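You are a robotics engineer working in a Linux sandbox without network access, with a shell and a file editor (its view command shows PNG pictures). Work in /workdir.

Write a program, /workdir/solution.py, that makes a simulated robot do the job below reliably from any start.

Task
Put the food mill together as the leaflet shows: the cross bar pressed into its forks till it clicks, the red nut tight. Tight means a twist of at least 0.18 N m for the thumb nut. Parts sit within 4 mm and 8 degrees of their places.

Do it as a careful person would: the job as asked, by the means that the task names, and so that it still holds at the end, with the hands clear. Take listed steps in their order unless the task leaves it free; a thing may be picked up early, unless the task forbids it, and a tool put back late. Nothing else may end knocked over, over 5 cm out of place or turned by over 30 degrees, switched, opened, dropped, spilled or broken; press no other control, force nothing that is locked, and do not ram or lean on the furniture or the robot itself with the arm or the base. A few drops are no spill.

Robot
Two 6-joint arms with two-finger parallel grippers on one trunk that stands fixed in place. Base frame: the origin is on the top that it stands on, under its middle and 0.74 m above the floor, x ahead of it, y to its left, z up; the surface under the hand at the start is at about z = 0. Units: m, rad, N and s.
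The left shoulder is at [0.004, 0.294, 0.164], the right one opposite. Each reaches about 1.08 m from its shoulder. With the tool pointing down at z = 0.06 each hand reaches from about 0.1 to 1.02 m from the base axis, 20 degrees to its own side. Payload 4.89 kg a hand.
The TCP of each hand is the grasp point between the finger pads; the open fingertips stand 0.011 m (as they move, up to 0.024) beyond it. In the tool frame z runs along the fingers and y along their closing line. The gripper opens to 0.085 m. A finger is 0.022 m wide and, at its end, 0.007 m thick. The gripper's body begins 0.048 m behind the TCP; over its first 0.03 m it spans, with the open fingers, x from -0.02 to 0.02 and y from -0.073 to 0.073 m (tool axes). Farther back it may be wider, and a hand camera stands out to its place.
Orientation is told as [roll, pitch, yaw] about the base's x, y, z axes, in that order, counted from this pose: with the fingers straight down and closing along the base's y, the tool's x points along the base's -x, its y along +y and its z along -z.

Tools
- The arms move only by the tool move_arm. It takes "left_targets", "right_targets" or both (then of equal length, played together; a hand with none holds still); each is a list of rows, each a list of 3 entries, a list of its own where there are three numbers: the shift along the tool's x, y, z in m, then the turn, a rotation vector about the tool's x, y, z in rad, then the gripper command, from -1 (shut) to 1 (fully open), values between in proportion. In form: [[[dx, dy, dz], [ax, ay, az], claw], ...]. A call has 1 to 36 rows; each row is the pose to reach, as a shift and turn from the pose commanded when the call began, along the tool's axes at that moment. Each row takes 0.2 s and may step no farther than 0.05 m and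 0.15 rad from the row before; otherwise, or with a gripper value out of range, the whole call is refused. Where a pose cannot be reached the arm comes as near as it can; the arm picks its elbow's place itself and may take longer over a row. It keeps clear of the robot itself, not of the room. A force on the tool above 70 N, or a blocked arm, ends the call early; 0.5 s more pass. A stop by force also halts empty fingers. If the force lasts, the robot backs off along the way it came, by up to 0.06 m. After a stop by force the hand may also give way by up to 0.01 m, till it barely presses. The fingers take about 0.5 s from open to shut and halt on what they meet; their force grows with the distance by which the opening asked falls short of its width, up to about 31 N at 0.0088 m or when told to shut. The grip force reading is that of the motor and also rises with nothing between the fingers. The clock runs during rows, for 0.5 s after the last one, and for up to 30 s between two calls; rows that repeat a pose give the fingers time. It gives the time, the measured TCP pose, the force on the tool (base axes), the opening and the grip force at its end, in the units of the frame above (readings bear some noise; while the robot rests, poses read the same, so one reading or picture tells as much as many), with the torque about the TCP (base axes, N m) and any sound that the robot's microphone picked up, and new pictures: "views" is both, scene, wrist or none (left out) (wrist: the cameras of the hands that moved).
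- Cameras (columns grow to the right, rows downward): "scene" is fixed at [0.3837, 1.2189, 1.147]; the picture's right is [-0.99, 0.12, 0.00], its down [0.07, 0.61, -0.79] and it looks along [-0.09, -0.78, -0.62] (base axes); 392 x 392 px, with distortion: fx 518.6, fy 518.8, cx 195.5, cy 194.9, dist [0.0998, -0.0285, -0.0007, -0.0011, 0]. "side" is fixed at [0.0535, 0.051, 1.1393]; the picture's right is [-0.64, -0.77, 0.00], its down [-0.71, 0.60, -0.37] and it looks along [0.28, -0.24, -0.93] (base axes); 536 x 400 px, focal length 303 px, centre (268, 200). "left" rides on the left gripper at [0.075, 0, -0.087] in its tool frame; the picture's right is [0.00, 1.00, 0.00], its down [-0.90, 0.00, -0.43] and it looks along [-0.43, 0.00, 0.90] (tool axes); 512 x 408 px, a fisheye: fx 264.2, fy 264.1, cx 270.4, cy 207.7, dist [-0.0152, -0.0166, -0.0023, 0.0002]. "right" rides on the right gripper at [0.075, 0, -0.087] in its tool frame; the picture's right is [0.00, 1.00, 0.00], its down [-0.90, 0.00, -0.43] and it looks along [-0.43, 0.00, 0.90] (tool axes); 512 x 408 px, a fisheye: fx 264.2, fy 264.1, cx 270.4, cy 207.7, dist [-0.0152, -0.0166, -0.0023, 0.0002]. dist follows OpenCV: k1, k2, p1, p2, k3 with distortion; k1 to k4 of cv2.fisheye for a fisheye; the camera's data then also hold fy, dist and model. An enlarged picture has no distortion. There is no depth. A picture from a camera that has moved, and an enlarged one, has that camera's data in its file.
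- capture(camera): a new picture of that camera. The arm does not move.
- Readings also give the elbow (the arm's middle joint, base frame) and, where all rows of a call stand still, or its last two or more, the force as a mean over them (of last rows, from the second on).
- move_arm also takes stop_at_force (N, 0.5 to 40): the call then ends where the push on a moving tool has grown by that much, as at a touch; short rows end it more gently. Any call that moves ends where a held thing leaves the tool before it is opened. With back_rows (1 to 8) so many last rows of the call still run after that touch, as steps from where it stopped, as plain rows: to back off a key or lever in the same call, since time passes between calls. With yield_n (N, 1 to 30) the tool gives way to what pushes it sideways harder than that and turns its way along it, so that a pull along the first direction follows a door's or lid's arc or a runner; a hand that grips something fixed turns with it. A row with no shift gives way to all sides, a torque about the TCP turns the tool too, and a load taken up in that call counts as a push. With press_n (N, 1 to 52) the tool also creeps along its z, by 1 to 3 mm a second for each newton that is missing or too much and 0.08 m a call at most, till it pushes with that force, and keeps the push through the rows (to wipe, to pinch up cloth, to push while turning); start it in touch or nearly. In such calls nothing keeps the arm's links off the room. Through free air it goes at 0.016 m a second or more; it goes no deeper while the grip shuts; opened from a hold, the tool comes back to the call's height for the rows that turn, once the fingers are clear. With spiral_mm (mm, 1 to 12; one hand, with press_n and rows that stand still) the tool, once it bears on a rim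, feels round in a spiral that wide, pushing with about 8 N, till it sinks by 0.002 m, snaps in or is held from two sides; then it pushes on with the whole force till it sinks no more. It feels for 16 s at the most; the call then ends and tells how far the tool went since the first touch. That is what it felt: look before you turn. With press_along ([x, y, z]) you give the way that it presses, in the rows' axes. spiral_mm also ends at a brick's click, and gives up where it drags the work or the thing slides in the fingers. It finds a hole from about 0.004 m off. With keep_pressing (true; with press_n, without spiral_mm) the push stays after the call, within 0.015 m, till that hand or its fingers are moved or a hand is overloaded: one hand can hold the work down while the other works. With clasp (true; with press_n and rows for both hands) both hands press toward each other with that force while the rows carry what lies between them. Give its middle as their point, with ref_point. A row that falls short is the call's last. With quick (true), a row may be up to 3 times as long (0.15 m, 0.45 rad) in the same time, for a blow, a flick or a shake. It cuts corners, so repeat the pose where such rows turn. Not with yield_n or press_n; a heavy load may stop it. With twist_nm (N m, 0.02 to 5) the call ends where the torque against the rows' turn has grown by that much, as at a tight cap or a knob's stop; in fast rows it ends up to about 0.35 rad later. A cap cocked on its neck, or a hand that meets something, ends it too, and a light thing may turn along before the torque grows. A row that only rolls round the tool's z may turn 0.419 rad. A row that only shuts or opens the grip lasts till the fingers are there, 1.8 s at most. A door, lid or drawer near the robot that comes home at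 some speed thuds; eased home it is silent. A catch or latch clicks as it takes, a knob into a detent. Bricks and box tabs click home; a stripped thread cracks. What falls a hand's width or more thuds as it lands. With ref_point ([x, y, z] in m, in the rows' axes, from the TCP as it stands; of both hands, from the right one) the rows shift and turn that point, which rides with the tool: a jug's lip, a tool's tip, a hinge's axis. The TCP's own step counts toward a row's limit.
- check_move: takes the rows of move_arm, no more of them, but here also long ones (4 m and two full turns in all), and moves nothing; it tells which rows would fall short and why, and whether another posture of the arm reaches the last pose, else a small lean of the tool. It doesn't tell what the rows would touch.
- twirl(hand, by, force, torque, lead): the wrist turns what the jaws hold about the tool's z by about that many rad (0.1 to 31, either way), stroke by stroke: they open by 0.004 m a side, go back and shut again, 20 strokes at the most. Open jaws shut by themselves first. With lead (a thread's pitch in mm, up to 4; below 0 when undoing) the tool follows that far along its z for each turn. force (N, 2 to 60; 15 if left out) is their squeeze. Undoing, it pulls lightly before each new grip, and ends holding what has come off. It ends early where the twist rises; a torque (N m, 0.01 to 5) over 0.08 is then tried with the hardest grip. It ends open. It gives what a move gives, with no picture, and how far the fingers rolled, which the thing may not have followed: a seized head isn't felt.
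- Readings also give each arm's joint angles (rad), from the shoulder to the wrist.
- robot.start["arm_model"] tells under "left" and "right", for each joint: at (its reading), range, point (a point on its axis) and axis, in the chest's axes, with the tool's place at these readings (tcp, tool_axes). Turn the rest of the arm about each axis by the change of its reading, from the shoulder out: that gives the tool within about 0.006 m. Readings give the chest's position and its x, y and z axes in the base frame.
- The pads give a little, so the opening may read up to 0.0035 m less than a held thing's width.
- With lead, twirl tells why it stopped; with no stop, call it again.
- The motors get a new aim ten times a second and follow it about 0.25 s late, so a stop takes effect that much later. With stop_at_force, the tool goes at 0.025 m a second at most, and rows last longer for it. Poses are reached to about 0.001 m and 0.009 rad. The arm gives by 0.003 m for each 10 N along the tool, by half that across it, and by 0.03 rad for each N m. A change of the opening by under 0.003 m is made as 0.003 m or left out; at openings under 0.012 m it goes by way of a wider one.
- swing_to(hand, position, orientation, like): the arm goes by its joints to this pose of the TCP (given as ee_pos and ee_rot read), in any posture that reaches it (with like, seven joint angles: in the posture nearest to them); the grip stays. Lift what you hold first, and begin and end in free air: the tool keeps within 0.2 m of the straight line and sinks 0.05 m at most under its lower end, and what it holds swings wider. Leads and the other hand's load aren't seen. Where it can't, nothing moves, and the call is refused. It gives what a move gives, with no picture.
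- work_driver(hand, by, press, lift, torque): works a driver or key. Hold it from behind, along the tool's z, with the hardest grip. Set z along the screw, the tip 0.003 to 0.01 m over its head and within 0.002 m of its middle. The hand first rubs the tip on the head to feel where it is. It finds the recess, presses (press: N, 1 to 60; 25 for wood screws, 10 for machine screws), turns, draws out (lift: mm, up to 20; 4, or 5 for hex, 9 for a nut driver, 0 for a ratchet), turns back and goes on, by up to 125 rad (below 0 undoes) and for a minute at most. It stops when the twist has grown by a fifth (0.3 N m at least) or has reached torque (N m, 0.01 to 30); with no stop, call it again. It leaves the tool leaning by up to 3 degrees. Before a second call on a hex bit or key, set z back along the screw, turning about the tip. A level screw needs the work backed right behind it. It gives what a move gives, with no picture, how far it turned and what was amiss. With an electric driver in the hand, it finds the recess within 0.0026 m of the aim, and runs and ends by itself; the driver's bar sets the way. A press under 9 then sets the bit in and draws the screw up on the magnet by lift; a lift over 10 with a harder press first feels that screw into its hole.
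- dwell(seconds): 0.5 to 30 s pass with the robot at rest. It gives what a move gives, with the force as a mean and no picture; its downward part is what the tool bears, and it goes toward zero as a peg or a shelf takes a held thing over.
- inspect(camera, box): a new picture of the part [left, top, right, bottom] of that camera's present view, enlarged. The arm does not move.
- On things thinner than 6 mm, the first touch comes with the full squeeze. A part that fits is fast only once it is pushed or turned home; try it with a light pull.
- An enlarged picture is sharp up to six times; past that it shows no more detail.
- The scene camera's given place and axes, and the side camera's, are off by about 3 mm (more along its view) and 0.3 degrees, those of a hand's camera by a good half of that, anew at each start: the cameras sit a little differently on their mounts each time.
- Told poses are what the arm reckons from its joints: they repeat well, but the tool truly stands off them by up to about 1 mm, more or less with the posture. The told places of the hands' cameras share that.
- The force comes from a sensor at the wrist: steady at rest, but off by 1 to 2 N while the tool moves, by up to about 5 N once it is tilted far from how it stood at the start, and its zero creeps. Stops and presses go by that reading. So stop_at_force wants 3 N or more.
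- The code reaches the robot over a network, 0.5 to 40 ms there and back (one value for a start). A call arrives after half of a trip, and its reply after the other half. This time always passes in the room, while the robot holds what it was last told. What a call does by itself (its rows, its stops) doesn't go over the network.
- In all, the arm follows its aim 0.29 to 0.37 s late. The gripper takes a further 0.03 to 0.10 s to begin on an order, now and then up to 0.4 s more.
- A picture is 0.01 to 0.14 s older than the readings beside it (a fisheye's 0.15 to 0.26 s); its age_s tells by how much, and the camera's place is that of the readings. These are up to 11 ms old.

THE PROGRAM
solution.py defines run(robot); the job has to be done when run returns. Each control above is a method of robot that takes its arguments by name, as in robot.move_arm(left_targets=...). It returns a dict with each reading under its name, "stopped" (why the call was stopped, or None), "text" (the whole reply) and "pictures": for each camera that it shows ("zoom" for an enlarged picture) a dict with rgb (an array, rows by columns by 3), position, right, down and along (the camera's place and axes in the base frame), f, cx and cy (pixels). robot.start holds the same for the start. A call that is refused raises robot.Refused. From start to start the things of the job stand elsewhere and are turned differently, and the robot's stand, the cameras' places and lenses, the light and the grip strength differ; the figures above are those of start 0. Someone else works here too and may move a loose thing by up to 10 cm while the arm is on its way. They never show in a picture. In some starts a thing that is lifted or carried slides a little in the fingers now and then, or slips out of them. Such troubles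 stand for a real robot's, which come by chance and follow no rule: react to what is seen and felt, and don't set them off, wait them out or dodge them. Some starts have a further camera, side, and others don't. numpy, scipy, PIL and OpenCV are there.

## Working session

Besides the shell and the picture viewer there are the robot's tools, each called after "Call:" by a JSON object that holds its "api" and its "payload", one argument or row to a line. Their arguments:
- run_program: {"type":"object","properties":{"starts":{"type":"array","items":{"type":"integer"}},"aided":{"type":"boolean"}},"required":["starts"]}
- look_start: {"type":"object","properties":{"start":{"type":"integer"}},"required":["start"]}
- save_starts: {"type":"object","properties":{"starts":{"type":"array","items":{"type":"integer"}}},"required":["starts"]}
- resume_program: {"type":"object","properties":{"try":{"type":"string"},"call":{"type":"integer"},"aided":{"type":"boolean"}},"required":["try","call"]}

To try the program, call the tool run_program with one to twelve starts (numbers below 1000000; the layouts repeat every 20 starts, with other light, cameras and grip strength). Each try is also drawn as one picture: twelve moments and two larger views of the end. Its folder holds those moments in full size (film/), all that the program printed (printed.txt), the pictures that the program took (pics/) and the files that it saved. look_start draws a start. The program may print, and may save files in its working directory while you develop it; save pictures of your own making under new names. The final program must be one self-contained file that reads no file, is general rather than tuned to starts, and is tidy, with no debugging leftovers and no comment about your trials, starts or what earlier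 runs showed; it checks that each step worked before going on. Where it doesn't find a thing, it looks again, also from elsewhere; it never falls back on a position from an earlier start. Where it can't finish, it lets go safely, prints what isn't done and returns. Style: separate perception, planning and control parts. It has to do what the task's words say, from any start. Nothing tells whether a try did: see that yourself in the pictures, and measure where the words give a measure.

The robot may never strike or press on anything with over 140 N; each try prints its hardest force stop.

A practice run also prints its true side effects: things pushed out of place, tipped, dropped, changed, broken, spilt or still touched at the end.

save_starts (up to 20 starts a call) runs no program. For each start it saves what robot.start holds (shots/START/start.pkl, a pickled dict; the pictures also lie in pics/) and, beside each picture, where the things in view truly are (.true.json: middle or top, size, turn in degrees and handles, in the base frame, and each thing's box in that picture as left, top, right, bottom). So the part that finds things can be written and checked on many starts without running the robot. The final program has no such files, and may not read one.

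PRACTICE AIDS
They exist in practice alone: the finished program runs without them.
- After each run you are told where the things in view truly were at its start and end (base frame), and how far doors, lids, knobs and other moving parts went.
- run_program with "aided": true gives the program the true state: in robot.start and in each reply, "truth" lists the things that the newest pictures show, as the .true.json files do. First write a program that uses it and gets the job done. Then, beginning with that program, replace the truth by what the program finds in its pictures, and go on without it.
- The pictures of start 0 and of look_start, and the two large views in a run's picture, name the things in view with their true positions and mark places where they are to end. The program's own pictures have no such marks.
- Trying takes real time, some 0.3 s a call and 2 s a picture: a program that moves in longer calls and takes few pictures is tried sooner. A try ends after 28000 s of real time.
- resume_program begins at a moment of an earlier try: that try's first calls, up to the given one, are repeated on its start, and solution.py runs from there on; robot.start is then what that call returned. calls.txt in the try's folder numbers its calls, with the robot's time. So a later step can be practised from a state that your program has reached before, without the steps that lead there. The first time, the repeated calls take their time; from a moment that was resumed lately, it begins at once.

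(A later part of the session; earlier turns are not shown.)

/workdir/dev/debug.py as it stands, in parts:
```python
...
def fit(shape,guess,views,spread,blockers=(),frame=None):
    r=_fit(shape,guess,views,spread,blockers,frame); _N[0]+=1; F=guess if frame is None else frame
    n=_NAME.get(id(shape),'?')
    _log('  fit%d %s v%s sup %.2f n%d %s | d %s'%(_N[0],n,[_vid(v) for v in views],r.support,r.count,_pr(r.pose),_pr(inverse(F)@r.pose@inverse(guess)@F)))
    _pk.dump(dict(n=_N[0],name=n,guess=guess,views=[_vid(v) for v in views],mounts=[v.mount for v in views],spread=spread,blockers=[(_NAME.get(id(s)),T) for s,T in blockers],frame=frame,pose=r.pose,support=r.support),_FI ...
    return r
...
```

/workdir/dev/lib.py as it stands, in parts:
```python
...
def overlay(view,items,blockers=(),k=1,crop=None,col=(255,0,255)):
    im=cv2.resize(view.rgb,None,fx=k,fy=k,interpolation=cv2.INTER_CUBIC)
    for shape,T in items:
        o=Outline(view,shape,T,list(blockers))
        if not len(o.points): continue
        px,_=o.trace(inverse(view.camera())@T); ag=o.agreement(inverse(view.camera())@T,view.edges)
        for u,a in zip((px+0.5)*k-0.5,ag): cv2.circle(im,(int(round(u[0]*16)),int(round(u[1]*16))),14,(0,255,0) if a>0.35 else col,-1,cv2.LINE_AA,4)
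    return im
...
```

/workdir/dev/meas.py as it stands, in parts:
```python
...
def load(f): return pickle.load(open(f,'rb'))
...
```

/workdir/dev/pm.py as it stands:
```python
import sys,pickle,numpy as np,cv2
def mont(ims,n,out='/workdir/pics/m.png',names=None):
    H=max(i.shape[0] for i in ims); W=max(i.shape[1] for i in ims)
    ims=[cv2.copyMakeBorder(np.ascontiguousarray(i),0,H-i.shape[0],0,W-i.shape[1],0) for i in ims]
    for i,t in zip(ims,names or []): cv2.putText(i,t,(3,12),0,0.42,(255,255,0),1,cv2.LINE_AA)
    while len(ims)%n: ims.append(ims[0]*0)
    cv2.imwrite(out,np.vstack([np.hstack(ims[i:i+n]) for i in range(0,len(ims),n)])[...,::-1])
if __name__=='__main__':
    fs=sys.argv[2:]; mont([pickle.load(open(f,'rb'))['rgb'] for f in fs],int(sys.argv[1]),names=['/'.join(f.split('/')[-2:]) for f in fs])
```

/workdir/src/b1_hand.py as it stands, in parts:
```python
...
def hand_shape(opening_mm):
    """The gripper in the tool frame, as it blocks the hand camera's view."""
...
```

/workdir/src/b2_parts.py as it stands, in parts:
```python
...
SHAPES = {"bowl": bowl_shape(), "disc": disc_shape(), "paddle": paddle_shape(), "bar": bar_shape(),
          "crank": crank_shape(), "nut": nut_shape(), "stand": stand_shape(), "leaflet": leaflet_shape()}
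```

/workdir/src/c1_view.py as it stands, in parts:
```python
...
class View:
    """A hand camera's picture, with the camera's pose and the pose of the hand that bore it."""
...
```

Call:
{"api": "run_program", "payload": {
  "starts": [44,46,48,50]
}}

```text
start 44: the program ran to its end; ended at 724 s after 249 calls; force stops 0; side effects: none; picture: runs/023_start44/film.png
truly, at the start (base frame, m): food mill bowl middle [0.424, 0.041, 0.064], turned -11.0 degrees; sieve disc middle [0.469, -0.352, 0.014], turned -116.0 degrees; paddle middle [0.315, -0.33, 0.056], turned 1.0 degrees; mill crank middle [0.257, 0.123, 0.02], turned 174.0 degrees; cross bar middle [0.266, 0.355, 0.005], turned 143.0 degrees; thumb nut middle [0.259, -0.04, 0.008], turned -91.0 degrees; paddle stand middle [0.485, -0.2, 0.016], turned -90.0 degrees; leaflet middle [0.701, 0.075, 0.133], turned -84.0 degrees
truly, at the end (base frame, m): food mill bowl middle [0.423, 0.04, 0.064], turned -11.0 degrees; sieve disc middle [0.415, -0.001, 0.058], turned -139.0 degrees; paddle middle [0.416, -0.002, 0.103], turned 144.0 degrees; mill crank middle [0.446, -0.02, 0.149], turned -120.0 degrees; cross bar middle [0.415, -0.003, 0.121], turned 169.0 degrees; thumb nut middle [0.416, -0.003, 0.154], turned -79.0 degrees; paddle stand middle [0.485, -0.199, 0.016], turned -90.0 degrees; leaflet middle [0.701, 0.075, 0.133], turned -84.0 degrees
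Done: find the parts.
Trying again: the right arm didn't get through: stopped in row 9 (right hand): the held thing left the tool; the commanded pose is now the measured one.
Done: fit the sieve disc.
Done: fit the paddle.
Done: fit the cross bar.
Done: click the cross bar home.
Trying again: the right arm didn't get through: stopped in row 6 (right hand): the held thing left the tool; the commanded pose is now the measured one.
Done: fit the crank.
Done: fit the thumb nut.
Done: tighten the thumb nut.

start 46: the program crashed; ended at 322 s after 158 calls; force stops 0; side effects: fm nut is still touched; picture: runs/023_start46/film.png
truly, at the start (base frame, m): food mill bowl middle [0.328, 0.164, 0.064], turned 3.0 degrees; sieve disc middle [0.13, -0.239, 0.014], turned 120.0 degrees; paddle middle [0.358, -0.323, 0.056], turned -29.0 degrees; mill crank middle [0.268, -0.085, 0.02], turned -145.0 degrees; cross bar middle [0.103, 0.136, 0.005], turned 104.0 degrees; thumb nut middle [0.081, -0.105, 0.008], turned -95.0 degrees; leaflet middle [0.574, 0.02, 0.133], turned -90.0 degrees; paddle stand middle [0.325, -0.227, 0.016], turned -84.0 degrees
truly, at the end (base frame, m): food mill bowl middle [0.328, 0.164, 0.064], turned 3.0 degrees; sieve disc middle [0.33, 0.119, 0.058], turned 138.0 degrees; paddle middle [0.331, 0.119, 0.103], turned -27.0 degrees; mill crank middle [0.364, 0.103, 0.148], turned -117.0 degrees; cross bar middle [0.331, 0.12, 0.121], turned -177.0 degrees; thumb nut middle [0.08, -0.105, 0.033], turned -95.0 degrees; paddle stand middle [0.325, -0.227, 0.016], turned -84.0 degrees; leaflet middle [0.574, 0.02, 0.133], turned -90.0 degrees
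Done: find the parts.
Planning anew: the disc has moved.
Done: fit the sieve disc.
Done: fit the paddle.
Done: fit the cross bar.
Done: click the cross bar home.
Done: fit the crank.
Traceback (most recent call last):
  File "solution.py", line 1747, in run
    steps[0][1]()
    ~~~~~~~~~~~^^
  File "solution.py", line 1743, in <lambda>
    ("fit the thumb nut", lambda: job.mount("nut")),
                                  ~~~~~~~~~^^^^^^^
  File "solution.py", line 1803, in g
    return f(self,*a,**k)
  File "solution.py", line 1661, in mount
    self.set_down()
    ~~~~~~~~~~~~~^^
  File "solution.py", line 1803, in g
    return f(self,*a,**k)
  File "solution.py", line 1564, in set_down
    T = plan_set_down(self.room(), side, name, grip)
  File "solution.py", line 1200, in plan_set_down
    cost += min(pick_strain(around, side, name, T, again) for again in upright_grips)
            ~~~^^^^^^^^^^^^^^^^^^^^^^^^^^^^^^^^^^^^^^^^^^^^^^^^^^^^^^^^^^^^^^^^^^^^^^
ValueError: min() iterable argument is empty

start 48: the program ran to its end; ended at 566 s after 188 calls; force stops 0; side effects: none; picture: runs/023_start48/film.png
truly, at the start (base frame, m): food mill bowl middle [0.37, 0.036, 0.064], turned 16.0 degrees; sieve disc middle [0.085, -0.152, 0.014], turned 52.0 degrees; paddle middle [0.491, -0.333, 0.056], turned -35.0 degrees; mill crank middle [0.368, 0.266, 0.02], turned 90.0 degrees; cross bar middle [0.152, 0.114, 0.005], turned 65.0 degrees; thumb nut middle [0.227, -0.359, 0.008], turned -157.0 degrees; leaflet middle [0.653, 0.01, 0.133], turned -92.0 degrees; paddle stand middle [0.455, -0.258, 0.016], turned -87.0 degrees
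truly, at the end (base frame, m): food mill bowl middle [0.37, 0.036, 0.064], turned 16.0 degrees; sieve disc middle [0.381, -0.008, 0.058], turned 83.0 degrees; paddle middle [0.381, -0.007, 0.103], turned -103.0 degrees; mill crank middle [0.386, 0.03, 0.149], turned -8.0 degrees; cross bar middle [0.382, -0.006, 0.121], turned 16.0 degrees; thumb nut middle [0.381, -0.005, 0.154], turned 45.0 degrees; paddle stand middle [0.455, -0.258, 0.016], turned -87.0 degrees; leaflet middle [0.653, 0.01, 0.133], turned -92.0 degrees
Done: find the parts.
Done: fit the sieve disc.
Done: fit the paddle.
Done: fit the cross bar.
Done: click the cross bar home.
Done: fit the crank.
Done: fit the thumb nut.
Done: tighten the thumb nut.

start 50: the program ran to its end; ended at 636 s after 215 calls; force stops 0; side effects: none; picture: runs/023_start50/film.png
truly, at the start (base frame, m): food mill bowl middle [0.403, -0.084, 0.064], turned 138.0 degrees; sieve disc middle [0.269, -0.439, 0.014], turned -115.0 degrees; paddle middle [0.455, -0.518, 0.056], turned -107.0 degrees; mill crank middle [0.465, 0.174, 0.02], turned -84.0 degrees; cross bar middle [0.261, 0.199, 0.005], turned -4.0 degrees; thumb nut middle [0.385, -0.335, 0.008], turned -4.0 degrees; leaflet middle [0.708, -0.134, 0.133], turned -89.0 degrees
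truly, at the end (base frame, m): food mill bowl middle [0.404, -0.083, 0.064], turned 138.0 degrees; sieve disc middle [0.432, -0.051, 0.058], turned -140.0 degrees; paddle middle [0.433, -0.05, 0.103], turned -19.0 degrees; mill crank middle [0.442, -0.015, 0.149], turned -13.0 degrees; cross bar middle [0.434, -0.051, 0.121], turned -42.0 degrees; thumb nut middle [0.434, -0.048, 0.154], turned 59.0 degrees; paddle stand middle [0.485, -0.35, 0.016], turned -90.0 degrees; leaflet middle [0.708, -0.134, 0.133], turned -89.0 degrees
Done: find the parts.
Done: fit the sieve disc.
Done: fit the paddle.
Done: fit the cross bar.
Done: click the cross bar home.
Trying again: the crank is gone from its place.
Done: fit the crank.
Done: fit the thumb nut.
Done: tighten the thumb nut.
```

```bash
cd /workdir; cat > dev/lg.sh <<'E'
# lg.sh run [grep pattern]: the log without the survey's fits
grep -v 'v\[[0-9]*, [0-9]*, [0-9]*' $1/log.txt | sed -e 's/; the commanded pose is now the measured one//' -e 's/the force on the tool changed by as much as was asked/FORCE/' -e 's/  */ /g' | cut -c1-${2:-200}
E
sh dev/lg.sh runs/023_start44 | awk '/> mount disc/{p=1} p' | head -75; cat runs/023_start44/printed.txt | tail -5
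```

```text
> mount disc
 plan disc right direct True rest [ 0. -0.1] tilt 0 grip [ 0. 0. 30.] 0.4s
> take disc
c37 t111 move r n3 p=[416.2 -27.8 230.6] F=[-0.1 0.4 0.6] open=24.0 
c38 t115 move r n17 p=[ 468.9 -353. 109.9] F=[0. 0.1 0.5] open=24.0 
 fit30 disc v[12, 13] sup 0.95 n895 p=[ 469.4 -351.8 0.6] r=[-0.1 -0.1 -2.8] | d p=[0.5 0.9 0.6] r=[-0.1 -0.1 -2.8]
 fit31 stand v[12] sup 0.96 n522 p=[ 485.2 -198.7 -1.8] r=[-0.1 0. 0.1] | d p=[ 0.9 1.8 -1.8] r=[-0.1 0. 0.1]
c41 t117 move r n3 p=[ 468.9 -351. 109.7] F=[-0.5 -0.3 0.4] open=24.0 
c42 t120 move r n8 {'stop_at_force': 5} p=[ 469.2 -352. 65.2] F=[-0.2 0.3 0.4] open=24.0 
 fit32 disc v[14, 15] sup 0.92 n868 p=[ 469. -352. 0.6] r=[-0.1 -0.1 -3.1] | d p=[-0.3 -0.2 0.6] r=[-0.1 -0.2 -0.3]
 fit33 stand v[14] sup 0.97 n522 p=[ 485. -198.8 -1.4] r=[-0. -0. 0.] | d p=[ 0.6 1.7 -1.4] r=[-0. -0. 0.1]
c45 t122 move r n3 p=[ 469.2 -351.9 65.2] F=[0. 0.2 0.6] open=24.0 
c46 t125 move r n8 {'stop_at_force': 5} p=[ 468.8 -351.7 31.1] F=[-0.1 -0.1 0.4] open=24.0 
c47 t126 move r n3 p=[ 468.7 -351.7 31.1] F=[-0.1 -0.6 0.7] open=10.0 
c48 t128 move r n3 p=[ 468.8 -351.9 56.4] F=[-0.3 -0.2 -1.2] open=10.0 
> insert
> aim
c49 t130 move r n19 p=[ 503.1 -194.7 171.3] F=[ 0.2 -0.4 0.1] open=0.0 heard: thud | stopped in row 9 (right hand): the held thing left the tool
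## Trying again: the right arm didn't get through: stopped in row 9 (right hand): the held thing left the tool.
> free_hands
c50 t132 move r n5 p=[ 506.4 -197.9 251.1] F=[-0.4 0.2 0.1] open=0.0 
> survey
c51 t134 move r n6 p=[ 487.7 -285. 350.7] F=[ 0. -0.1 0.3] open=0.0 
c52 t137 move l n11 p=[279.6 120.1 399.4] F=[0.8 0.1 0.4] open=85.2 
c54 t141 move l n17 p=[360. 359.7 421.2] F=[-0.1 -0.9 -0.1] open=85.2 
c56 t145 move l n17 p=[330.7 340.3 419.9] F=[0.4 0. 0.2] open=85.2 
c58 t147 move l n8 p=[487.8 284.7 350.8] F=[ 0. -0.3 0. ] open=85.2 
c59 t149 move r n3 p=[ 487.7 -285.3 350.5] F=[-0.3 -0.3 0.3] open=85.2 
c60 t152 move r n11 p=[ 280.4 -120.7 400.7] F=[-0.1 -0.1 0. ] open=85.2 
c62 t156 move r n17 p=[ 359.8 -359.7 420.3] F=[-0.4 0.4 0.5] open=85.2 
c64 t160 move r n17 p=[ 330.1 -339.5 420.1] F=[0. 0.2 0. ] open=85.2 
 plan disc right direct True rest [ 0. -0.1] tilt 0 grip [ 0. 0. 30.] 2.0s
> take disc
c66 t190 move r n3 p=[ 330.1 -339.5 420.1] F=[-0.1 0. 0.4] open=24.4 
c67 t195 move r n22 p=[ 532.1 -267.4 153.5] F=[-0.6 0. 0.8] open=24.4 
c68 t197 move r n4 p=[ 538.3 -257.2 124.3] F=[-0.6 -0.4 0.4] open=24.4 
 fit65 disc v[22, 23] sup 0.57 n662 p=[ 516.1 -231.4 -0.2] r=[-0. -0. 1.9] | d p=[-1.3 2.3 -0.2] r=[-0. -0. 0.1]
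 fit66 disc v[22, 23] sup 0.96 n902 p=[ 517.4 -233.1 18.5] r=[12.7 12.5 -0.5] | d p=[-0.1 0.6 -0.2] r=[ 0.3 1.1 -2.4]
 fit67 paddle v[22] sup 0.71 n351 p=[ 316.7 -329.8 -0.4] r=[0. 0. 3.7] | d p=[ 2.2 1. -0.4] r=[0. 0. 1.4]
 fit68 paddle v[22] sup 0.70 n352 p=[ 315.8 -329.3 -1. ] r=[0.6 0.1 3.9] | d p=[ 1.3 1.6 -0.6] r=[0.6 0. 1.7]
c71 t199 move r n3 p=[ 540.7 -257.5 123.3] F=[-0.9 -0.1 0.5] open=24.4 
c72 t202 move r n9 {'stop_at_force': 5} p=[ 531.7 -247. 81.3] F=[-0.3 -0.2 0.7] open=24.4 
 fit69 disc v[24, 25] sup 0.56 n652 p=[ 516.1 -231.6 0.4] r=[-0. 0. -0.4] | d p=[-1.3 1.4 0.4] r=[-0. 0. 0.1]
 fit70 disc v[24, 25] sup 0.94 n872 p=[ 517.2 -233.1 18.5] r=[12.7 12.5 -0.5] | d p=[-0.2 -0.1 -0. ] r=[-0. 0.1 -0.1]
 fit71 paddle v[24] sup 0.73 n339 p=[ 316.8 -330.2 -0.5] r=[ 0. -0. 3.9] | d p=[ 2.3 0.7 -0.5] r=[ 0. -0. 1.7]
 fit72 paddle v[24] sup 0.72 n341 p=[ 315.6 -329.6 -1.3] r=[0.5 0.2 4.2] | d p=[ 1.1 1.3 -0.9] r=[0.6 0.1 2. ]
c75 t205 move r n3 p=[ 531.7 -247.1 80.3] F=[-0.5 0.3 0.8] open=24.4 
c76 t207 move r n8 {'stop_at_force': 5} p=[ 522.9 -239.8 47.5] F=[-0.8 -0.3 1. ] open=24.4 
c77 t209 move r n3 p=[ 522.9 -239.8 47.6] F=[-0.4 -0.3 1. ] open=10.0 
c78 t210 move r n3 p=[ 523. -240. 73.1] F=[-0.9 -0.4 -0.6] open=10.0 
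> insert
> aim
c79 t215 move r n19 p=[416.7 -2.9 179.2] F=[ 0.2 -0.1 -0.2] open=10.0 
 fit73 disc v[26, 27] sup 0.86 n612 p=[416.7 -4.1 149. ] r=[ -0.4 -0.2 -24.9] | d p=[1. 0.4 0.2] r=[-0. 0.5 0.1]
 fit74 disc v[26, 27] sup 0.87 n610 p=[416.7 -4.1 148.9] r=[ -0.4 -0.1 -25. ] | d p=[1. 0.4 0.3] r=[-0.1 0.4 0.1]
 fit75 bowl v[26] sup 0.86 n317 p=[415.9 -2.9 0.6] r=[ -0.1 -0.1 -10.7] | d p=[-0.3 0.5 -0. ] r=[ 0. -0. -0.8]
c82 t218 move r n3 p=[415.8 -2.7 165.2] F=[ 0.1 0.4 -0.2] open=10.0 
c83 t224 move r n21 {'stop_at_force': 4} p=[416.7 -2. 74.8] F=[-0.5 0.4 0.8] open=10.0 stopped in row 21 (right hand): FORCE; the commanded pose now lies on the row's line, as far along as the tool go
c84 t225 move r n3 p=[416.7 -2. 74.8] F=[-0.1 0. 0.7] open=24.0 
c85 t227 move r n5 p=[416.4 -2.5 155.2] F=[-0.5 0.3 -0.5] open=24.0 
> sits disc right
 fit76 bowl v[28] sup 0.91 n348 p=[415.8 -2.8 0.8] r=[ -0.1 -0.1 -10.9] | d p=[-0.2 0.1 0.2] r=[ 0. -0. -0.3]
 fit77 disc v[28, 29] sup 0.82 n904 p=[416.4 -2.5 44.3] r=[ 0.1 0. -24.8] | d p=[0.2 0.6 0.3] r=[0.1 0.1 0. ]
 fit78 disc v[28, 29] sup 0.87 n913 p=[416.8 -4.6 48.1] r=[ -0.7 0. -24.8] | d p=[ 1.5 -1.1 4.1] r=[-0.7 -0.1 -0. ]
## Done: fit the sieve disc.
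> mount paddle
 plan paddle left direct True rest [ 0. -0.1] tilt 12 grip [-2.9 1.7 81.8] 0.9s
> take paddle
c88 t234 move r n20 p=[ 488.3 -286.1 349.8] F=[-0.1 0.2 -0.1] open=24.0 
c89 t235 move l n3 p=[487.8 284.6 350.8] F=[ 0.4 -0.1 -0.2] open=26.0 
c90 t240 move l n22 p=[465.7 -63.1 279.7] F=[ 0.1 -0.3 -0.2] open=26.0 
c91 t244 move l n17 p=[ 296.9 -320.9 159.7] F=[-0.6 -0.7 0.1] open=26.0 
 fit79 paddle v[30, 31] sup 0.88 n810 p=[ 314.6 -331.2 -1.2] r=[-0. -0. 1.6] | d p=[ 0. -0.3 -1.2] r=[-0. -0. -0.6]
 fit80 paddle v[30, 31] sup 0.88 n813 p=[ 314.6 -331.2 -1.6] r=[-0.1 -0.2 1.6] | d p=[ 0.1 -0.3 -1.2] r=[-0.1 -0.3 -0.6]
 fit81 stand v[30] sup 0.95 n522 p=[ 484.9 -199.5 -0.9] r=[-0.1 0. 0.4] | d p=[ 0.4 0.9 -0.9] r=[-0.1 0. -0. ]
Done: click the cross bar home.
Trying again: the right arm didn't get through: stopped in row 6 (right hand): the held thing left the tool; the commanded pose is now the measured one.
Done: fit the crank.
Done: fit the thumb nut.
Done: tighten the thumb nut.
```

View /workdir/runs/023_start44/film.png

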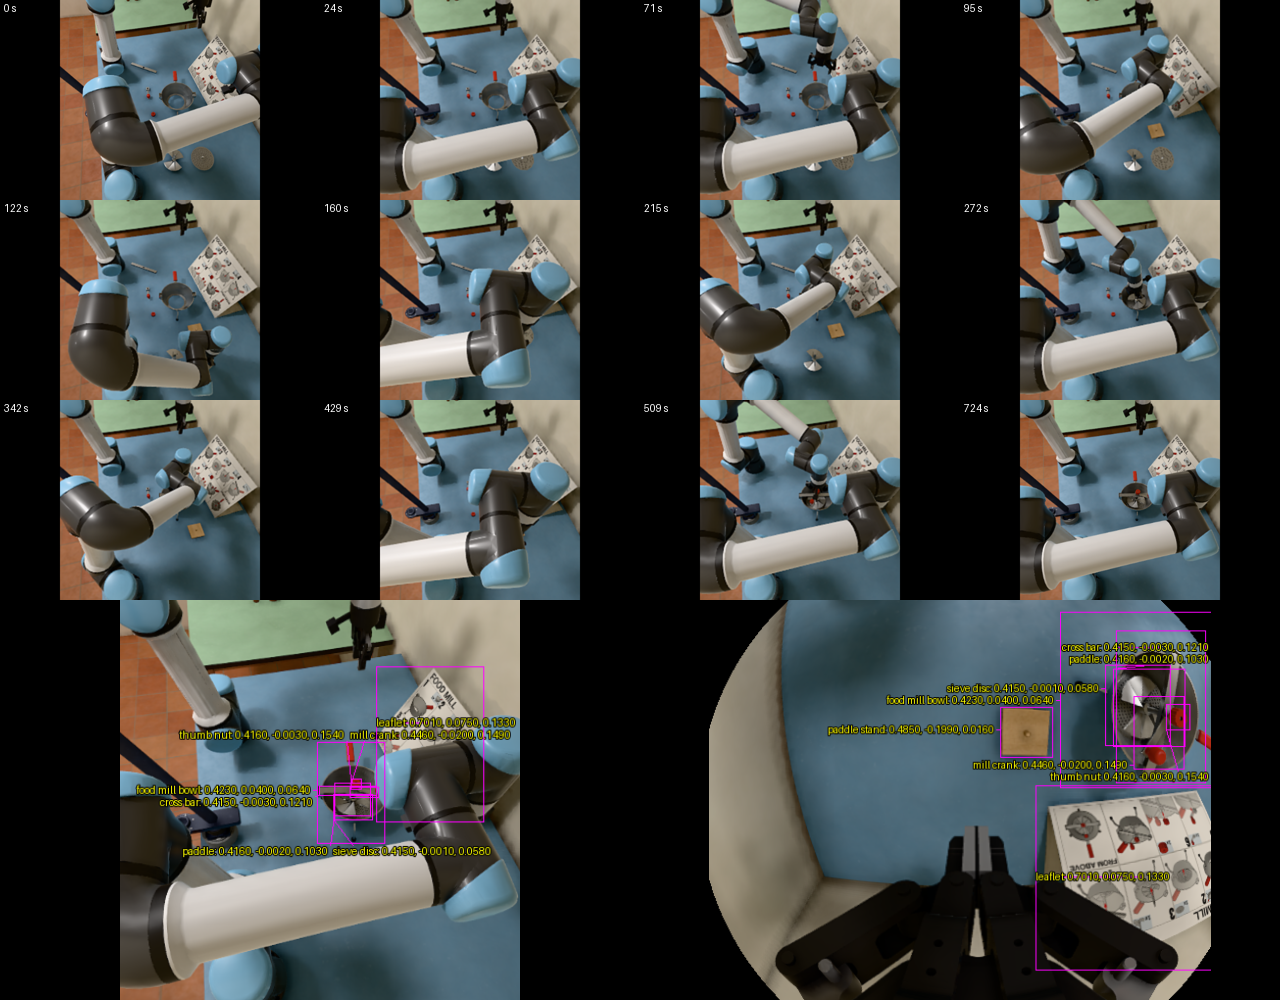

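```bash
cd /workdir; sh dev/lg.sh runs/023_start44 | awk '/> mount crank/{p=1} p' | grep -v ' fit[0-9]* stand' | awk '/> survey/{s=1} /plan crank/{s=0} !s'
```

```text
> mount crank
 plan crank right direct True rest [ 0. -0.1] tilt 0 grip [ 0. 0. 26.8] 0.1s
> take crank
c151 t354 move r n3 p=[416.5 -2.2 228.7] F=[ 0.2 -0.1 0.1] open=35.5 
c152 t359 move r n22 p=[306.3 103. 168.9] F=[0.1 0.1 0.6] open=35.5 
c153 t363 move r n13 p=[259.8 155.8 106.7] F=[0. 0.1 0.5] open=35.5 
 fit107 crank v[52, 53] sup 0.96 n695 p=[259.8 157.7 0.1] r=[ 0.1 -0.1 173.5] | d p=[ 0.4 -1.2 0.1] r=[-0. -0. -0.9]
c156 t364 move r n3 p=[260.1 157.8 106.8] F=[ 0.1 -0.6 0.7] open=35.5 
c157 t368 move r n8 {'stop_at_force': 5} p=[260.3 157.2 61.3] F=[ 0.2 -0.2 0.8] open=35.5 
 fit108 crank v[54, 55] sup 0.95 n676 p=[259.8 158.1 0.5] r=[ 0.2 -0.1 173.9] | d p=[-0. -0.4 0.5] r=[-0. -0.1 0.4]
c160 t369 move r n3 p=[259.2 158.3 61.4] F=[-0.3 0.1 0.9] open=35.5 
c161 t372 move r n9 {'stop_at_force': 5} p=[260.1 158.5 27.5] F=[0.2 0.1 0.3] open=35.5 
c162 t374 move r n3 p=[260.1 158.5 27.5] F=[ 0.5 -0.5 0.8] open=22.1 
c163 t375 move r n3 p=[260. 158.2 52. ] F=[0. 0. 0.1] open=22.1 
> insert
> aim
c164 t377 move r n16 p=[291.9 138.4 190. ] F=[-0.1 0.4 0.6] open=0.0 stopped in row 6 (right hand): the held thing left the tool
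## Trying again: the right arm didn't get through: stopped in row 6 (right hand): the held thing left the tool.
> free_hands
c165 t378 move r n5 p=[292.8 137.9 269.7] F=[-0.4 0.5 0.3] open=0.0 
 plan crank right direct True rest [ 0. -0.1] tilt 0 grip [ 0. 0. 30.8] 0.1s
> take crank
c182 t428 move r n3 p=[ 329.2 -340.2 420.3] F=[-0.4 0.1 0.6] open=36.0 
c183 t434 move r n22 p=[411.4 43.5 232.4] F=[0. 0. 0.4] open=36.0 
c184 t436 move r n10 p=[273.6 208.1 110.2] F=[-0.1 -0.5 0.8] open=36.0 
 fit124 crank v[62, 63] sup 0.93 n807 p=[272.8 209.4 -0.4] r=[ -0.2 -0. 170.2] | d p=[ 0.7 -0.4 -0.4] r=[-0. 0.1 -0.1]
c187 t438 move r n3 p=[272.5 209.7 109.9] F=[0.1 0. 0.8] open=36.0 
c188 t441 move r n8 {'stop_at_force': 5} p=[272.4 209.5 65.6] F=[-0.1 0.3 0.5] open=36.0 
 fit125 crank v[64, 65] sup 0.93 n814 p=[273. 209.4 0.1] r=[ -0.2 0. 170.4] | d p=[-0.2 -0. 0.1] r=[-0. 0.1 0.2]
c191 t443 move r n3 p=[273.8 209.3 65.9] F=[-0.3 0.1 0.6] open=36.0 
c192 t446 move r n8 {'stop_at_force': 5} p=[272.3 209.3 30.6] F=[-0.1 0.3 0.9] open=36.0 
c193 t447 move r n3 p=[272.3 209.3 30.7] F=[-0.4 0.2 1. ] open=22.1 
c194 t448 move r n3 p=[272.6 209.3 55.2] F=[-0.2 0.3 -0.1] open=22.1 
> insert
> aim
c195 t452 move r n16 p=[401.6 8.6 209.5] F=[-0.3 0.3 0.4] open=22.1 
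 fit126 crank v[66, 67] sup 0.87 n553 p=[401.5 7.9 178.7] r=[ -0.1 0.1 141.5] | d p=[ 0.3 0.6 -0. ] r=[-0. 0.3 -0.4]
 fit127 crank v[66, 67] sup 0.86 n557 p=[402. 7.8 179.4] r=[ -0.5 -0.4 141.1] | d p=[ 0.8 0.5 -0.7] r=[ 0.4 0.4 -0.1]
 fit128 bowl v[66] sup 0.87 n310 p=[416.2 -3. 0.4] r=[ -0. -0.1 -10.7] | d p=[-0.3 0.1 -0.1] r=[-0. -0. -0.8]
 fit129 paddle v[66, 68] sup 0.73 n906 p=[417.1 -3.6 47. ] r=[-0.4 -0.1 48.2] | d p=[-0.1 -0.8 -0.2] r=[-0.6 -0. -1.9]
c199 t455 move r n3 p=[416.5 -2.3 194.5] F=[-0.1 0.2 0.2] open=22.1 
c200 t459 move r n18 {'stop_at_force': 4} p=[417.1 -2.5 160.8] F=[0. 0.4 0.5] open=22.1 
c201 t461 move r n3 p=[417. -2.5 160.8] F=[-0.3 0.2 0.7] open=36.4 
c202 t462 move r n5 p=[417.8 -2.9 240.8] F=[-0.2 0.5 0.5] open=36.4 
> sits crank right
 fit130 bowl v[69] sup 0.89 n348 p=[416.3 -3.1 0.4] r=[ -0. -0.1 -10.6] | d p=[ 0.1 -0. -0.1] r=[-0. -0. 0.]
 fit131 crank v[69, 70] sup 0.89 n800 p=[415.2 -3.7 131. ] r=[ -1.4 -5.3 139.4] | d p=[ 0.6 1.4 -0. ] r=[-4.2 -0.5 1.3]
 fit132 crank v[69, 70] sup 0.89 n784 p=[413.9 -3.8 128.5] r=[ -1.1 -4.2 139.8] | d p=[ 1.5 2.4 -2.5] r=[-3.3 -0.3 1.6]
## Done: fit the crank.
> mount nut
 plan nut left direct True rest [ 0. -0.1] tilt -12 grip [-2.3 -2.3 28.8] 1.9s
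> take nut
c205 t470 move r n22 p=[ 490.1 -261.4 341.6] F=[-0.2 0.8 0.3] open=36.4 
c206 t472 move r n4 p=[ 488.3 -286.4 350.4] F=[0.1 0.5 0.5] open=36.4 
c207 t473 move l n3 p=[488.8 285.9 349.8] F=[ 0.4 -0.5 -0.6] open=40.0 
c208 t478 move l n20 p=[244.6 -55.1 106.1] F=[ 0.1 -0.3 0.2] open=40.0 
 fit133 nut v[71, 72] sup 0.98 n370 p=[259.4 -40.1 0. ] r=[-0. -0. 13.6] | d p=[0.1 1.5 0. ] r=[-0. -0. 13.5]
c211 t480 move l n5 p=[249.2 -57. 106.6] F=[ 0. -0.1 0.1] open=40.0 
c212 t483 move l n9 {'stop_at_force': 5} p=[254.3 -49.3 63.1] F=[-0.2 -0.3 0.3] open=40.0 
 fit135 nut v[73, 74] sup 0.97 n439 p=[259.3 -40.1 0. ] r=[ 0. -0. 13.7] | d p=[-0.2 0. 0. ] r=[ 0. -0. 0.1]
c215 t485 move l n3 p=[253.9 -47.9 63.4] F=[ 0.2 -0.4 0.4] open=40.0 
c216 t488 move l n9 {'stop_at_force': 5} p=[257.3 -44. 28.5] F=[ 0. -0.2 0.4] open=40.0 
c217 t489 move l n3 p=[257.2 -44. 28.6] F=[-0.2 0.2 0.8] open=26.8 
c218 t491 move l n3 p=[257.3 -43.2 52.9] F=[ 0. -0.2 -0.3] open=26.4 
> insert
> aim
c219 t495 move l n17 p=[424.7 12.1 207.4] F=[ 0.1 -0.2 0.1] open=26.4 
 fit136 nut v[75, 76] sup 0.31 n407 p=[426.7 16.3 178.9] r=[-0.1 0.4 18. ] | d p=[-1.4 -0. -0. ] r=[-0. 0.5 0.2]
 fit137 nut v[75, 76] sup 0.43 n397 p=[426.5 18. 177.8] r=[ 0.4 1.3 16.3] | d p=[-2.6 0.7 1.4] r=[-0.6 0.7 2.2]
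 fit138 bowl v[75] sup 0.83 n306 p=[416.6 -2.9 0.2] r=[ -0. -0.1 -10.5] | d p=[ 0.3 0.2 -0.2] r=[-0. 0. 0.1]
 fit139 paddle v[75, 77] sup 0.81 n879 p=[416.9 -2.9 46.9] r=[-0.1 -1.4 50. ] | d p=[-0. 0.8 0.2] r=[-0.3 -1.2 1.7]
c223 t497 move l n3 p=[411.6 -10. 194.3] F=[0.3 0. 0.4] open=26.4 
c224 t499 move l n10 {'stop_at_force': 4} p=[412.7 -9.5 186.3] F=[0.2 0.1 0.7] open=26.4 stopped in row 7 (left hand): FORCE; the commanded pose now lies on the row's line, as far along as the tool go
c225 t509 move l n12 {'press_n': 8, 'spiral_mm': 3} p=[411.1 -6.3 180. ] F=[-0.1 0.2 0.2] open=26.4 the left tool went since the first touch: [-0.0013, 0.0028, -0.0051] | stopped in row 12 (left hand)
c226 t510 move l n3 p=[411.1 -6.3 180. ] F=[ 0.4 0.1 -0.1] open=40.4 
c227 t512 move l n5 p=[403.1 -21.4 258.6] F=[ 0. 0. -0.3] open=40.4 
> sits nut left
 fit140 bowl v[78] sup 0.85 n311 p=[415.3 -3.1 0.1] r=[ -0.1 -0.1 -10.1] | d p=[-1.2 -0.4 -0.1] r=[-0. -0. 0.4]
 fit141 nut v[78, 79] sup 0.99 n370 p=[412.8 -2.9 151.1] r=[ 2.5 -2.6 8.5] | d p=[-1.3 1.4 0.1] r=[ 2. -3. -9.7]
 fit142 nut v[78, 79] sup 0.98 n373 p=[412.1 -4.3 153. ] r=[ 1.4 -2.1 8.6] | d p=[-2.4 0.2 2. ] r=[ 1.1 -2.3 -9.6]
## Done: fit the thumb nut.
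> tighten_nut
c230 t517 move l n14 p=[487.1 285.8 350.4] F=[ 0.4 -0.6 -0.2] open=40.4 
c231 t518 move r n3 p=[ 488.4 -286.3 350.4] F=[-0.1 0.5 0.1] open=0.0 
c232 t522 move r n17 p=[ 502.8 -119.6 184.5] F=[-3.9 0. 0.1] open=0.0 
c233 t526 move r n10 {'stop_at_force': 5} p=[463.4 -67. 159.8] F=[-3.4 0.3 0. ] open=0.0 
c234 t530 move l n13 p=[412.5 -2.7 236.9] F=[ 0.5 -0.3 -0.4] open=40.4 
> sits nut left
 fit143 bowl v[80] sup 0.87 n359 p=[415.5 -3.4 0.2] r=[ -0. -0.1 -10.6] | d p=[ 0.2 -0.3 0.1] r=[ 0. 0. -0.5]
 fit144 nut v[80, 81] sup 0.96 n401 p=[413.8 -5.2 151.3] r=[ 0.1 -2.1 8.6] | d p=[ 0.6 -2.1 0.2] r=[-2.3 0.7 0.6]
 fit145 nut v[80, 81] sup 0.96 n405 p=[413.4 -4. 153.2] r=[ 1.5 -1.8 8.5] | d p=[ 0.4 -0.8 2. ] r=[-0.9 0.9 0.5]
c237 t532 move l n3 p=[413.4 -4.6 208.3] F=[ 0.7 -0.5 0.2] open=40.4 
c238 t535 move l n8 {'stop_at_force': 5} p=[414. -5.6 178.7] F=[ 0.5 -0.4 0. ] open=40.4 
c239 t597 twir l n0 {'by': 20, 'lead': 1.0, 'torque': 0.27} p=[415.6 -3.9 177.3] F=[ 0.8 -0.5 -0.5] open=40.8 fingers rolled: 17.802 | strokes: 7
c240 t656 twir l n0 {'by': 20, 'lead': 1.0, 'torque': 0.27} p=[415.3 -4.2 173.9] F=[ 0.7 -0.5 -0.3] open=40.4 fingers rolled: 15.708 | strokes: 6
c241 t710 twir l n0 {'by': 20, 'lead': 1.0, 'torque': 0.27} p=[415.1 -4.4 172.1] F=[ 0.7 -0.7 -0.2] open=39.1 fingers rolled: 9.931 | strokes: 6 | stopped: the twist at the wrist rose to the torque as
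c242 t712 move l n3 p=[415.1 -4.4 172.1] F=[ 0.8 -0.6 -0.5] open=45.1 
c243 t713 move l n5 p=[415.8 -6. 252. ] F=[ 0.9 -0.4 -0.6] open=45.1 
c244 t715 move r n4 p=[ 502.7 -119.6 183.7] F=[-3.5 0.2 -0.2] open=0.0 
> sits nut left
 fit146 bowl v[82] sup 0.85 n321 p=[415.2 -3.4 0.2] r=[ -0. -0.1 -10.1] | d p=[-0.3 -0.1 -0. ] r=[ 0. -0. 0.5]
 fit147 nut v[82, 83] sup 0.94 n374 p=[417. -3.6 146. ] r=[ 0. 0.9 -4.2] | d p=[3.6 1.2 0. ] r=[ 0.1 0.9 -13.3]
 fit148 nut v[82, 83] sup 0.94 n374 p=[417. -3.4 146.1] r=[ 0.5 0.6 -4.1] | d p=[3.7 1.3 0.2] r=[ 0.5 0.6 -13.2]
## Done: tighten the thumb nut.
> free_hands
c247 t717 move r n5 p=[ 547.4 -180. 211.4] F=[-3.8 0.8 -0.3] open=0.0 
c248 t720 move l n13 p=[487.8 285.8 349.7] F=[ 0.8 -0.6 -0.2] open=45.1 
c249 t724 move r n17 p=[ 487.5 -285.4 350.4] F=[-0.2 0.3 0.2] open=0.0 
```

```bash
cd /workdir; cat >> dev/lib.py <<'E'
def run_view(d,vid,mount=None):
    p=pickle.load(open(f'{d}/v{vid:03d}.pkl','rb')); v=View.__new__(View)
    v.rgb=cv2.imdecode(p['png'],1)
    for k in('focal','middle','fisheye','told','hand','mount','links'): setattr(v,k,p[k])
    if mount is not None: v.mount=mount
    v.opening=p['opening']; v.fingers=hand_shape(round(p['opening']*1000)); return v
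def run_fits(d):
    out={}; f=open(f'{d}/fits.pkl','rb')
    while True:
        try: r=pickle.load(f)
        except EOFError: return out
        out[r['n']]=r
def fit_args(d,r):
    return SHAPES[r['name']],r['guess'],[run_view(d,v,m) for v,m in zip(r['views'],r['mounts'])],r['spread'],[(SHAPES[n],T) for n,T in r['blockers'] if n],r['frame']
def show(ims,cols=3,size=420,out='/workdir/pics/m.png'):
    t=[]
    for im in ims:
        s=size/max(im.shape[:2]); im=cv2.resize(im,None,fx=s,fy=s,interpolation=cv2.INTER_AREA if s<1 else cv2.INTER_CUBIC)
        c=np.zeros((size,size,3),np.uint8); c[:im.shape[0],:im.shape[1]]=im[:size,:size]; t.append(c)
    cols=min(cols,len(t))
    while len(t)%cols: t.append(np.zeros((size,size,3),np.uint8))
    cv2.imwrite(out,np.vstack([np.hstack(t[k:k+cols]) for k in range(0,len(t),cols)])[...,::-1])
E
cat > dev/sf.py <<'E'
# sf.py run:fit[:viewindex] ... | run:vN
exec(open('/workdir/dev/lib.py').read())
ims=[]
for a in sys.argv[1:]:
    p=a.split(':'); d=glob.glob(f'/workdir/runs/*{p[0]}')[-1] if not os.path.isdir(p[0]) else p[0]
    d=sorted(glob.glob(f'/workdir/runs/*{p[0]}'))[-1]
    if p[1][0]=='v': im=run_view(d,int(p[1][1:])).rgb.copy()
    else:
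        r=run_fits(d)[int(p[1])]; s,g,vs,sp,bl,fr=fit_args(d,r); v=vs[int(p[2]) if len(p)>2 else -1]
        im=overlay(v,[(s,r['pose'])],bl)
    cv2.putText(im,a,(3,14),0,0.5,(255,255,0),1); ims.append(im)
show(ims,3 if len(ims)!=4 else 2)
E
for r in 44 46 48 50; do echo $r; sh dev/lg.sh runs/023_start$r | awk '/> mount nut/{p=1} p' | grep -E 'fit[0-9]* nut|plan|spiral|twir' | tail -n +4 | cut -c1-170; done; python dev/sf.py start44:136 start44:137 start44:v77
```

```text
44
 fit136 nut v[75, 76] sup 0.31 n407 p=[426.7 16.3 178.9] r=[-0.1 0.4 18. ] | d p=[-1.4 -0. -0. ] r=[-0. 0.5 0.2]
 fit137 nut v[75, 76] sup 0.43 n397 p=[426.5 18. 177.8] r=[ 0.4 1.3 16.3] | d p=[-2.6 0.7 1.4] r=[-0.6 0.7 2.2]
c225 t509 move l n12 {'press_n': 8, 'spiral_mm': 3} p=[411.1 -6.3 180. ] F=[-0.1 0.2 0.2] open=26.4 the left tool went since the first touch: [-0.0013, 0.0028, -0.0051] |
 fit141 nut v[78, 79] sup 0.99 n370 p=[412.8 -2.9 151.1] r=[ 2.5 -2.6 8.5] | d p=[-1.3 1.4 0.1] r=[ 2. -3. -9.7]
 fit142 nut v[78, 79] sup 0.98 n373 p=[412.1 -4.3 153. ] r=[ 1.4 -2.1 8.6] | d p=[-2.4 0.2 2. ] r=[ 1.1 -2.3 -9.6]
 fit144 nut v[80, 81] sup 0.96 n401 p=[413.8 -5.2 151.3] r=[ 0.1 -2.1 8.6] | d p=[ 0.6 -2.1 0.2] r=[-2.3 0.7 0.6]
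 fit145 nut v[80, 81] sup 0.96 n405 p=[413.4 -4. 153.2] r=[ 1.5 -1.8 8.5] | d p=[ 0.4 -0.8 2. ] r=[-0.9 0.9 0.5]
c239 t597 twir l n0 {'by': 20, 'lead': 1.0, 'torque': 0.27} p=[415.6 -3.9 177.3] F=[ 0.8 -0.5 -0.5] open=40.8 fingers rolled: 17.802 | strokes: 7
c240 t656 twir l n0 {'by': 20, 'lead': 1.0, 'torque': 0.27} p=[415.3 -4.2 173.9] F=[ 0.7 -0.5 -0.3] open=40.4 fingers rolled: 15.708 | strokes: 6
c241 t710 twir l n0 {'by': 20, 'lead': 1.0, 'torque': 0.27} p=[415.1 -4.4 172.1] F=[ 0.7 -0.7 -0.2] open=39.1 fingers rolled: 9.931 | strokes: 6 | stopped: the twist at t
 fit147 nut v[82, 83] sup 0.94 n374 p=[417. -3.6 146. ] r=[ 0. 0.9 -4.2] | d p=[3.6 1.2 0. ] r=[ 0.1 0.9 -13.3]
 fit148 nut v[82, 83] sup 0.94 n374 p=[417. -3.4 146.1] r=[ 0.5 0.6 -4.1] | d p=[3.7 1.3 0.2] r=[ 0.5 0.6 -13.2]
46
48
 fit82 nut v[55, 56] sup 0.90 n420 p=[377.5 -27.5 178.7] r=[ 0.3 0.5 31.1] | d p=[-0.6 0.6 -0.1] r=[ 0.1 -0. -0.1]
 fit83 nut v[55, 56] sup 0.91 n422 p=[377.6 -27.2 178.9] r=[ 0.5 0.5 31. ] | d p=[-0.3 0.6 -0.4] r=[0.3 0.2 0. ]
 fit87 nut v[58, 59] sup 0.95 n369 p=[381.9 -7.3 151. ] r=[-1.1 0.1 30.2] | d p=[-0.3 0.8 0. ] r=[-1. 0.4 -0.7]
 fit88 nut v[58, 59] sup 0.96 n369 p=[382. -6.9 151.5] r=[-0.8 -0. 30.3] | d p=[-0. 1. 0.5] r=[-0.8 0.2 -0.7]
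 fit90 nut v[60, 61] sup 0.96 n407 p=[381.2 -5.1 151.5] r=[ 0.7 -1.3 30. ] | d p=[0.8 1.8 0.2] r=[ 1.3 -1.8 -0.9]
 fit91 nut v[60, 61] sup 0.97 n409 p=[381. -5.9 152.7] r=[-0.1 -0.6 30. ] | d p=[0.1 1.3 1.4] r=[ 0.7 -1. -0.9]
c178 t434 twir r n0 {'by': 20, 'lead': 1.0, 'torque': 0.27} p=[380.4 -6.1 175.4] F=[0.8 0.1 0.8] open=40.3 fingers rolled: 19.024 | strokes: 7
c179 t496 twir r n0 {'by': 20, 'lead': 1.0, 'torque': 0.27} p=[381.2 -5.3 172. ] F=[ 0.4 -0.4 0.4] open=40.3 fingers rolled: 15.708 | strokes: 6
c180 t551 twir r n0 {'by': 20, 'lead': 1.0, 'torque': 0.27} p=[380.6 -4.1 170.7] F=[ 0.8 -0.2 0.5] open=39.3 fingers rolled: 4.869 | strokes: 6 | stopped: the twist at th
 fit93 nut v[62, 63] sup 0.89 n381 p=[381.6 -4.4 146.2] r=[-2. -0.1 30.2] | d p=[1. 0.1 0.1] r=[-1.9 0.4 0. ]
 fit94 nut v[62, 63] sup 0.89 n382 p=[381.1 -4.5 146.9] r=[-2.2 0.6 30.1] | d p=[0.5 0.3 0.8] r=[-2. 1.1 -0. ]
50
 fit88 nut v[65, 66] sup 0.81 n435 p=[436.7 -29.2 178.5] r=[-0.4 -0.3 63.5] | d p=[0. 0.1 0. ] r=[ 0. 0. -0.]
 fit89 nut v[65, 66] sup 0.82 n435 p=[436.8 -29.1 178.4] r=[-0.3 -0.4 63.5] | d p=[-0. 0.1 0.1] r=[ 0.1 -0.1 0. ]
 fit93 nut v[68, 69] sup 0.94 n378 p=[435.9 -49.3 151.1] r=[ 0.7 -0.8 62.9] | d p=[0.9 0.8 0.1] r=[ 0.2 -1. -0.4]
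 fit94 nut v[68, 69] sup 0.95 n379 p=[435.8 -49.8 151.8] r=[ 0.4 -0.2 63. ] | d p=[0.5 0.7 0.8] r=[ 0.2 -0.4 -0.4]
 fit96 nut v[70, 71] sup 0.99 n406 p=[435.7 -49.6 151.4] r=[ 0.5 -1. 62.6] | d p=[ 0.5 -0.6 0.1] r=[-0.3 -0.1 0.6]
 fit97 nut v[70, 71] sup 0.98 n407 p=[435.4 -50. 152.1] r=[ 0.3 -0.4 62.6] | d p=[ 0.1 -0.5 0.8] r=[-0.1 0.5 0.7]
c205 t504 twir r n0 {'by': 20, 'lead': 1.0, 'torque': 0.27} p=[434.8 -48.9 175. ] F=[ 0.1 -0.9 -0.3] open=40.3 fingers rolled: 18.675 | strokes: 7
c206 t566 twir r n0 {'by': 20, 'lead': 1.0, 'torque': 0.27} p=[434.9 -48.8 171.8] F=[ 0.2 -0.3 -0.1] open=40.0 fingers rolled: 15.708 | strokes: 6
c207 t620 twir r n0 {'by': 20, 'lead': 1.0, 'torque': 0.27} p=[433.8 -48.1 170.3] F=[ 0.5 -0.4 0. ] open=39.6 fingers rolled: 8.727 | strokes: 6 | stopped: the twist at t
 fit99 nut v[72, 73] sup 0.95 n381 p=[434.5 -49.1 145.9] r=[-1.8 1.7 73.4] | d p=[ 0.3 1.2 -0. ] r=[-0.6 2.3 11.1]
 fit100 nut v[72, 73] sup 0.96 n380 p=[434.5 -49.4 145.6] r=[-2. 2.2 73.3] | d p=[ 0. 1.2 -0.4] r=[-0.6 2.8 11.1]
```

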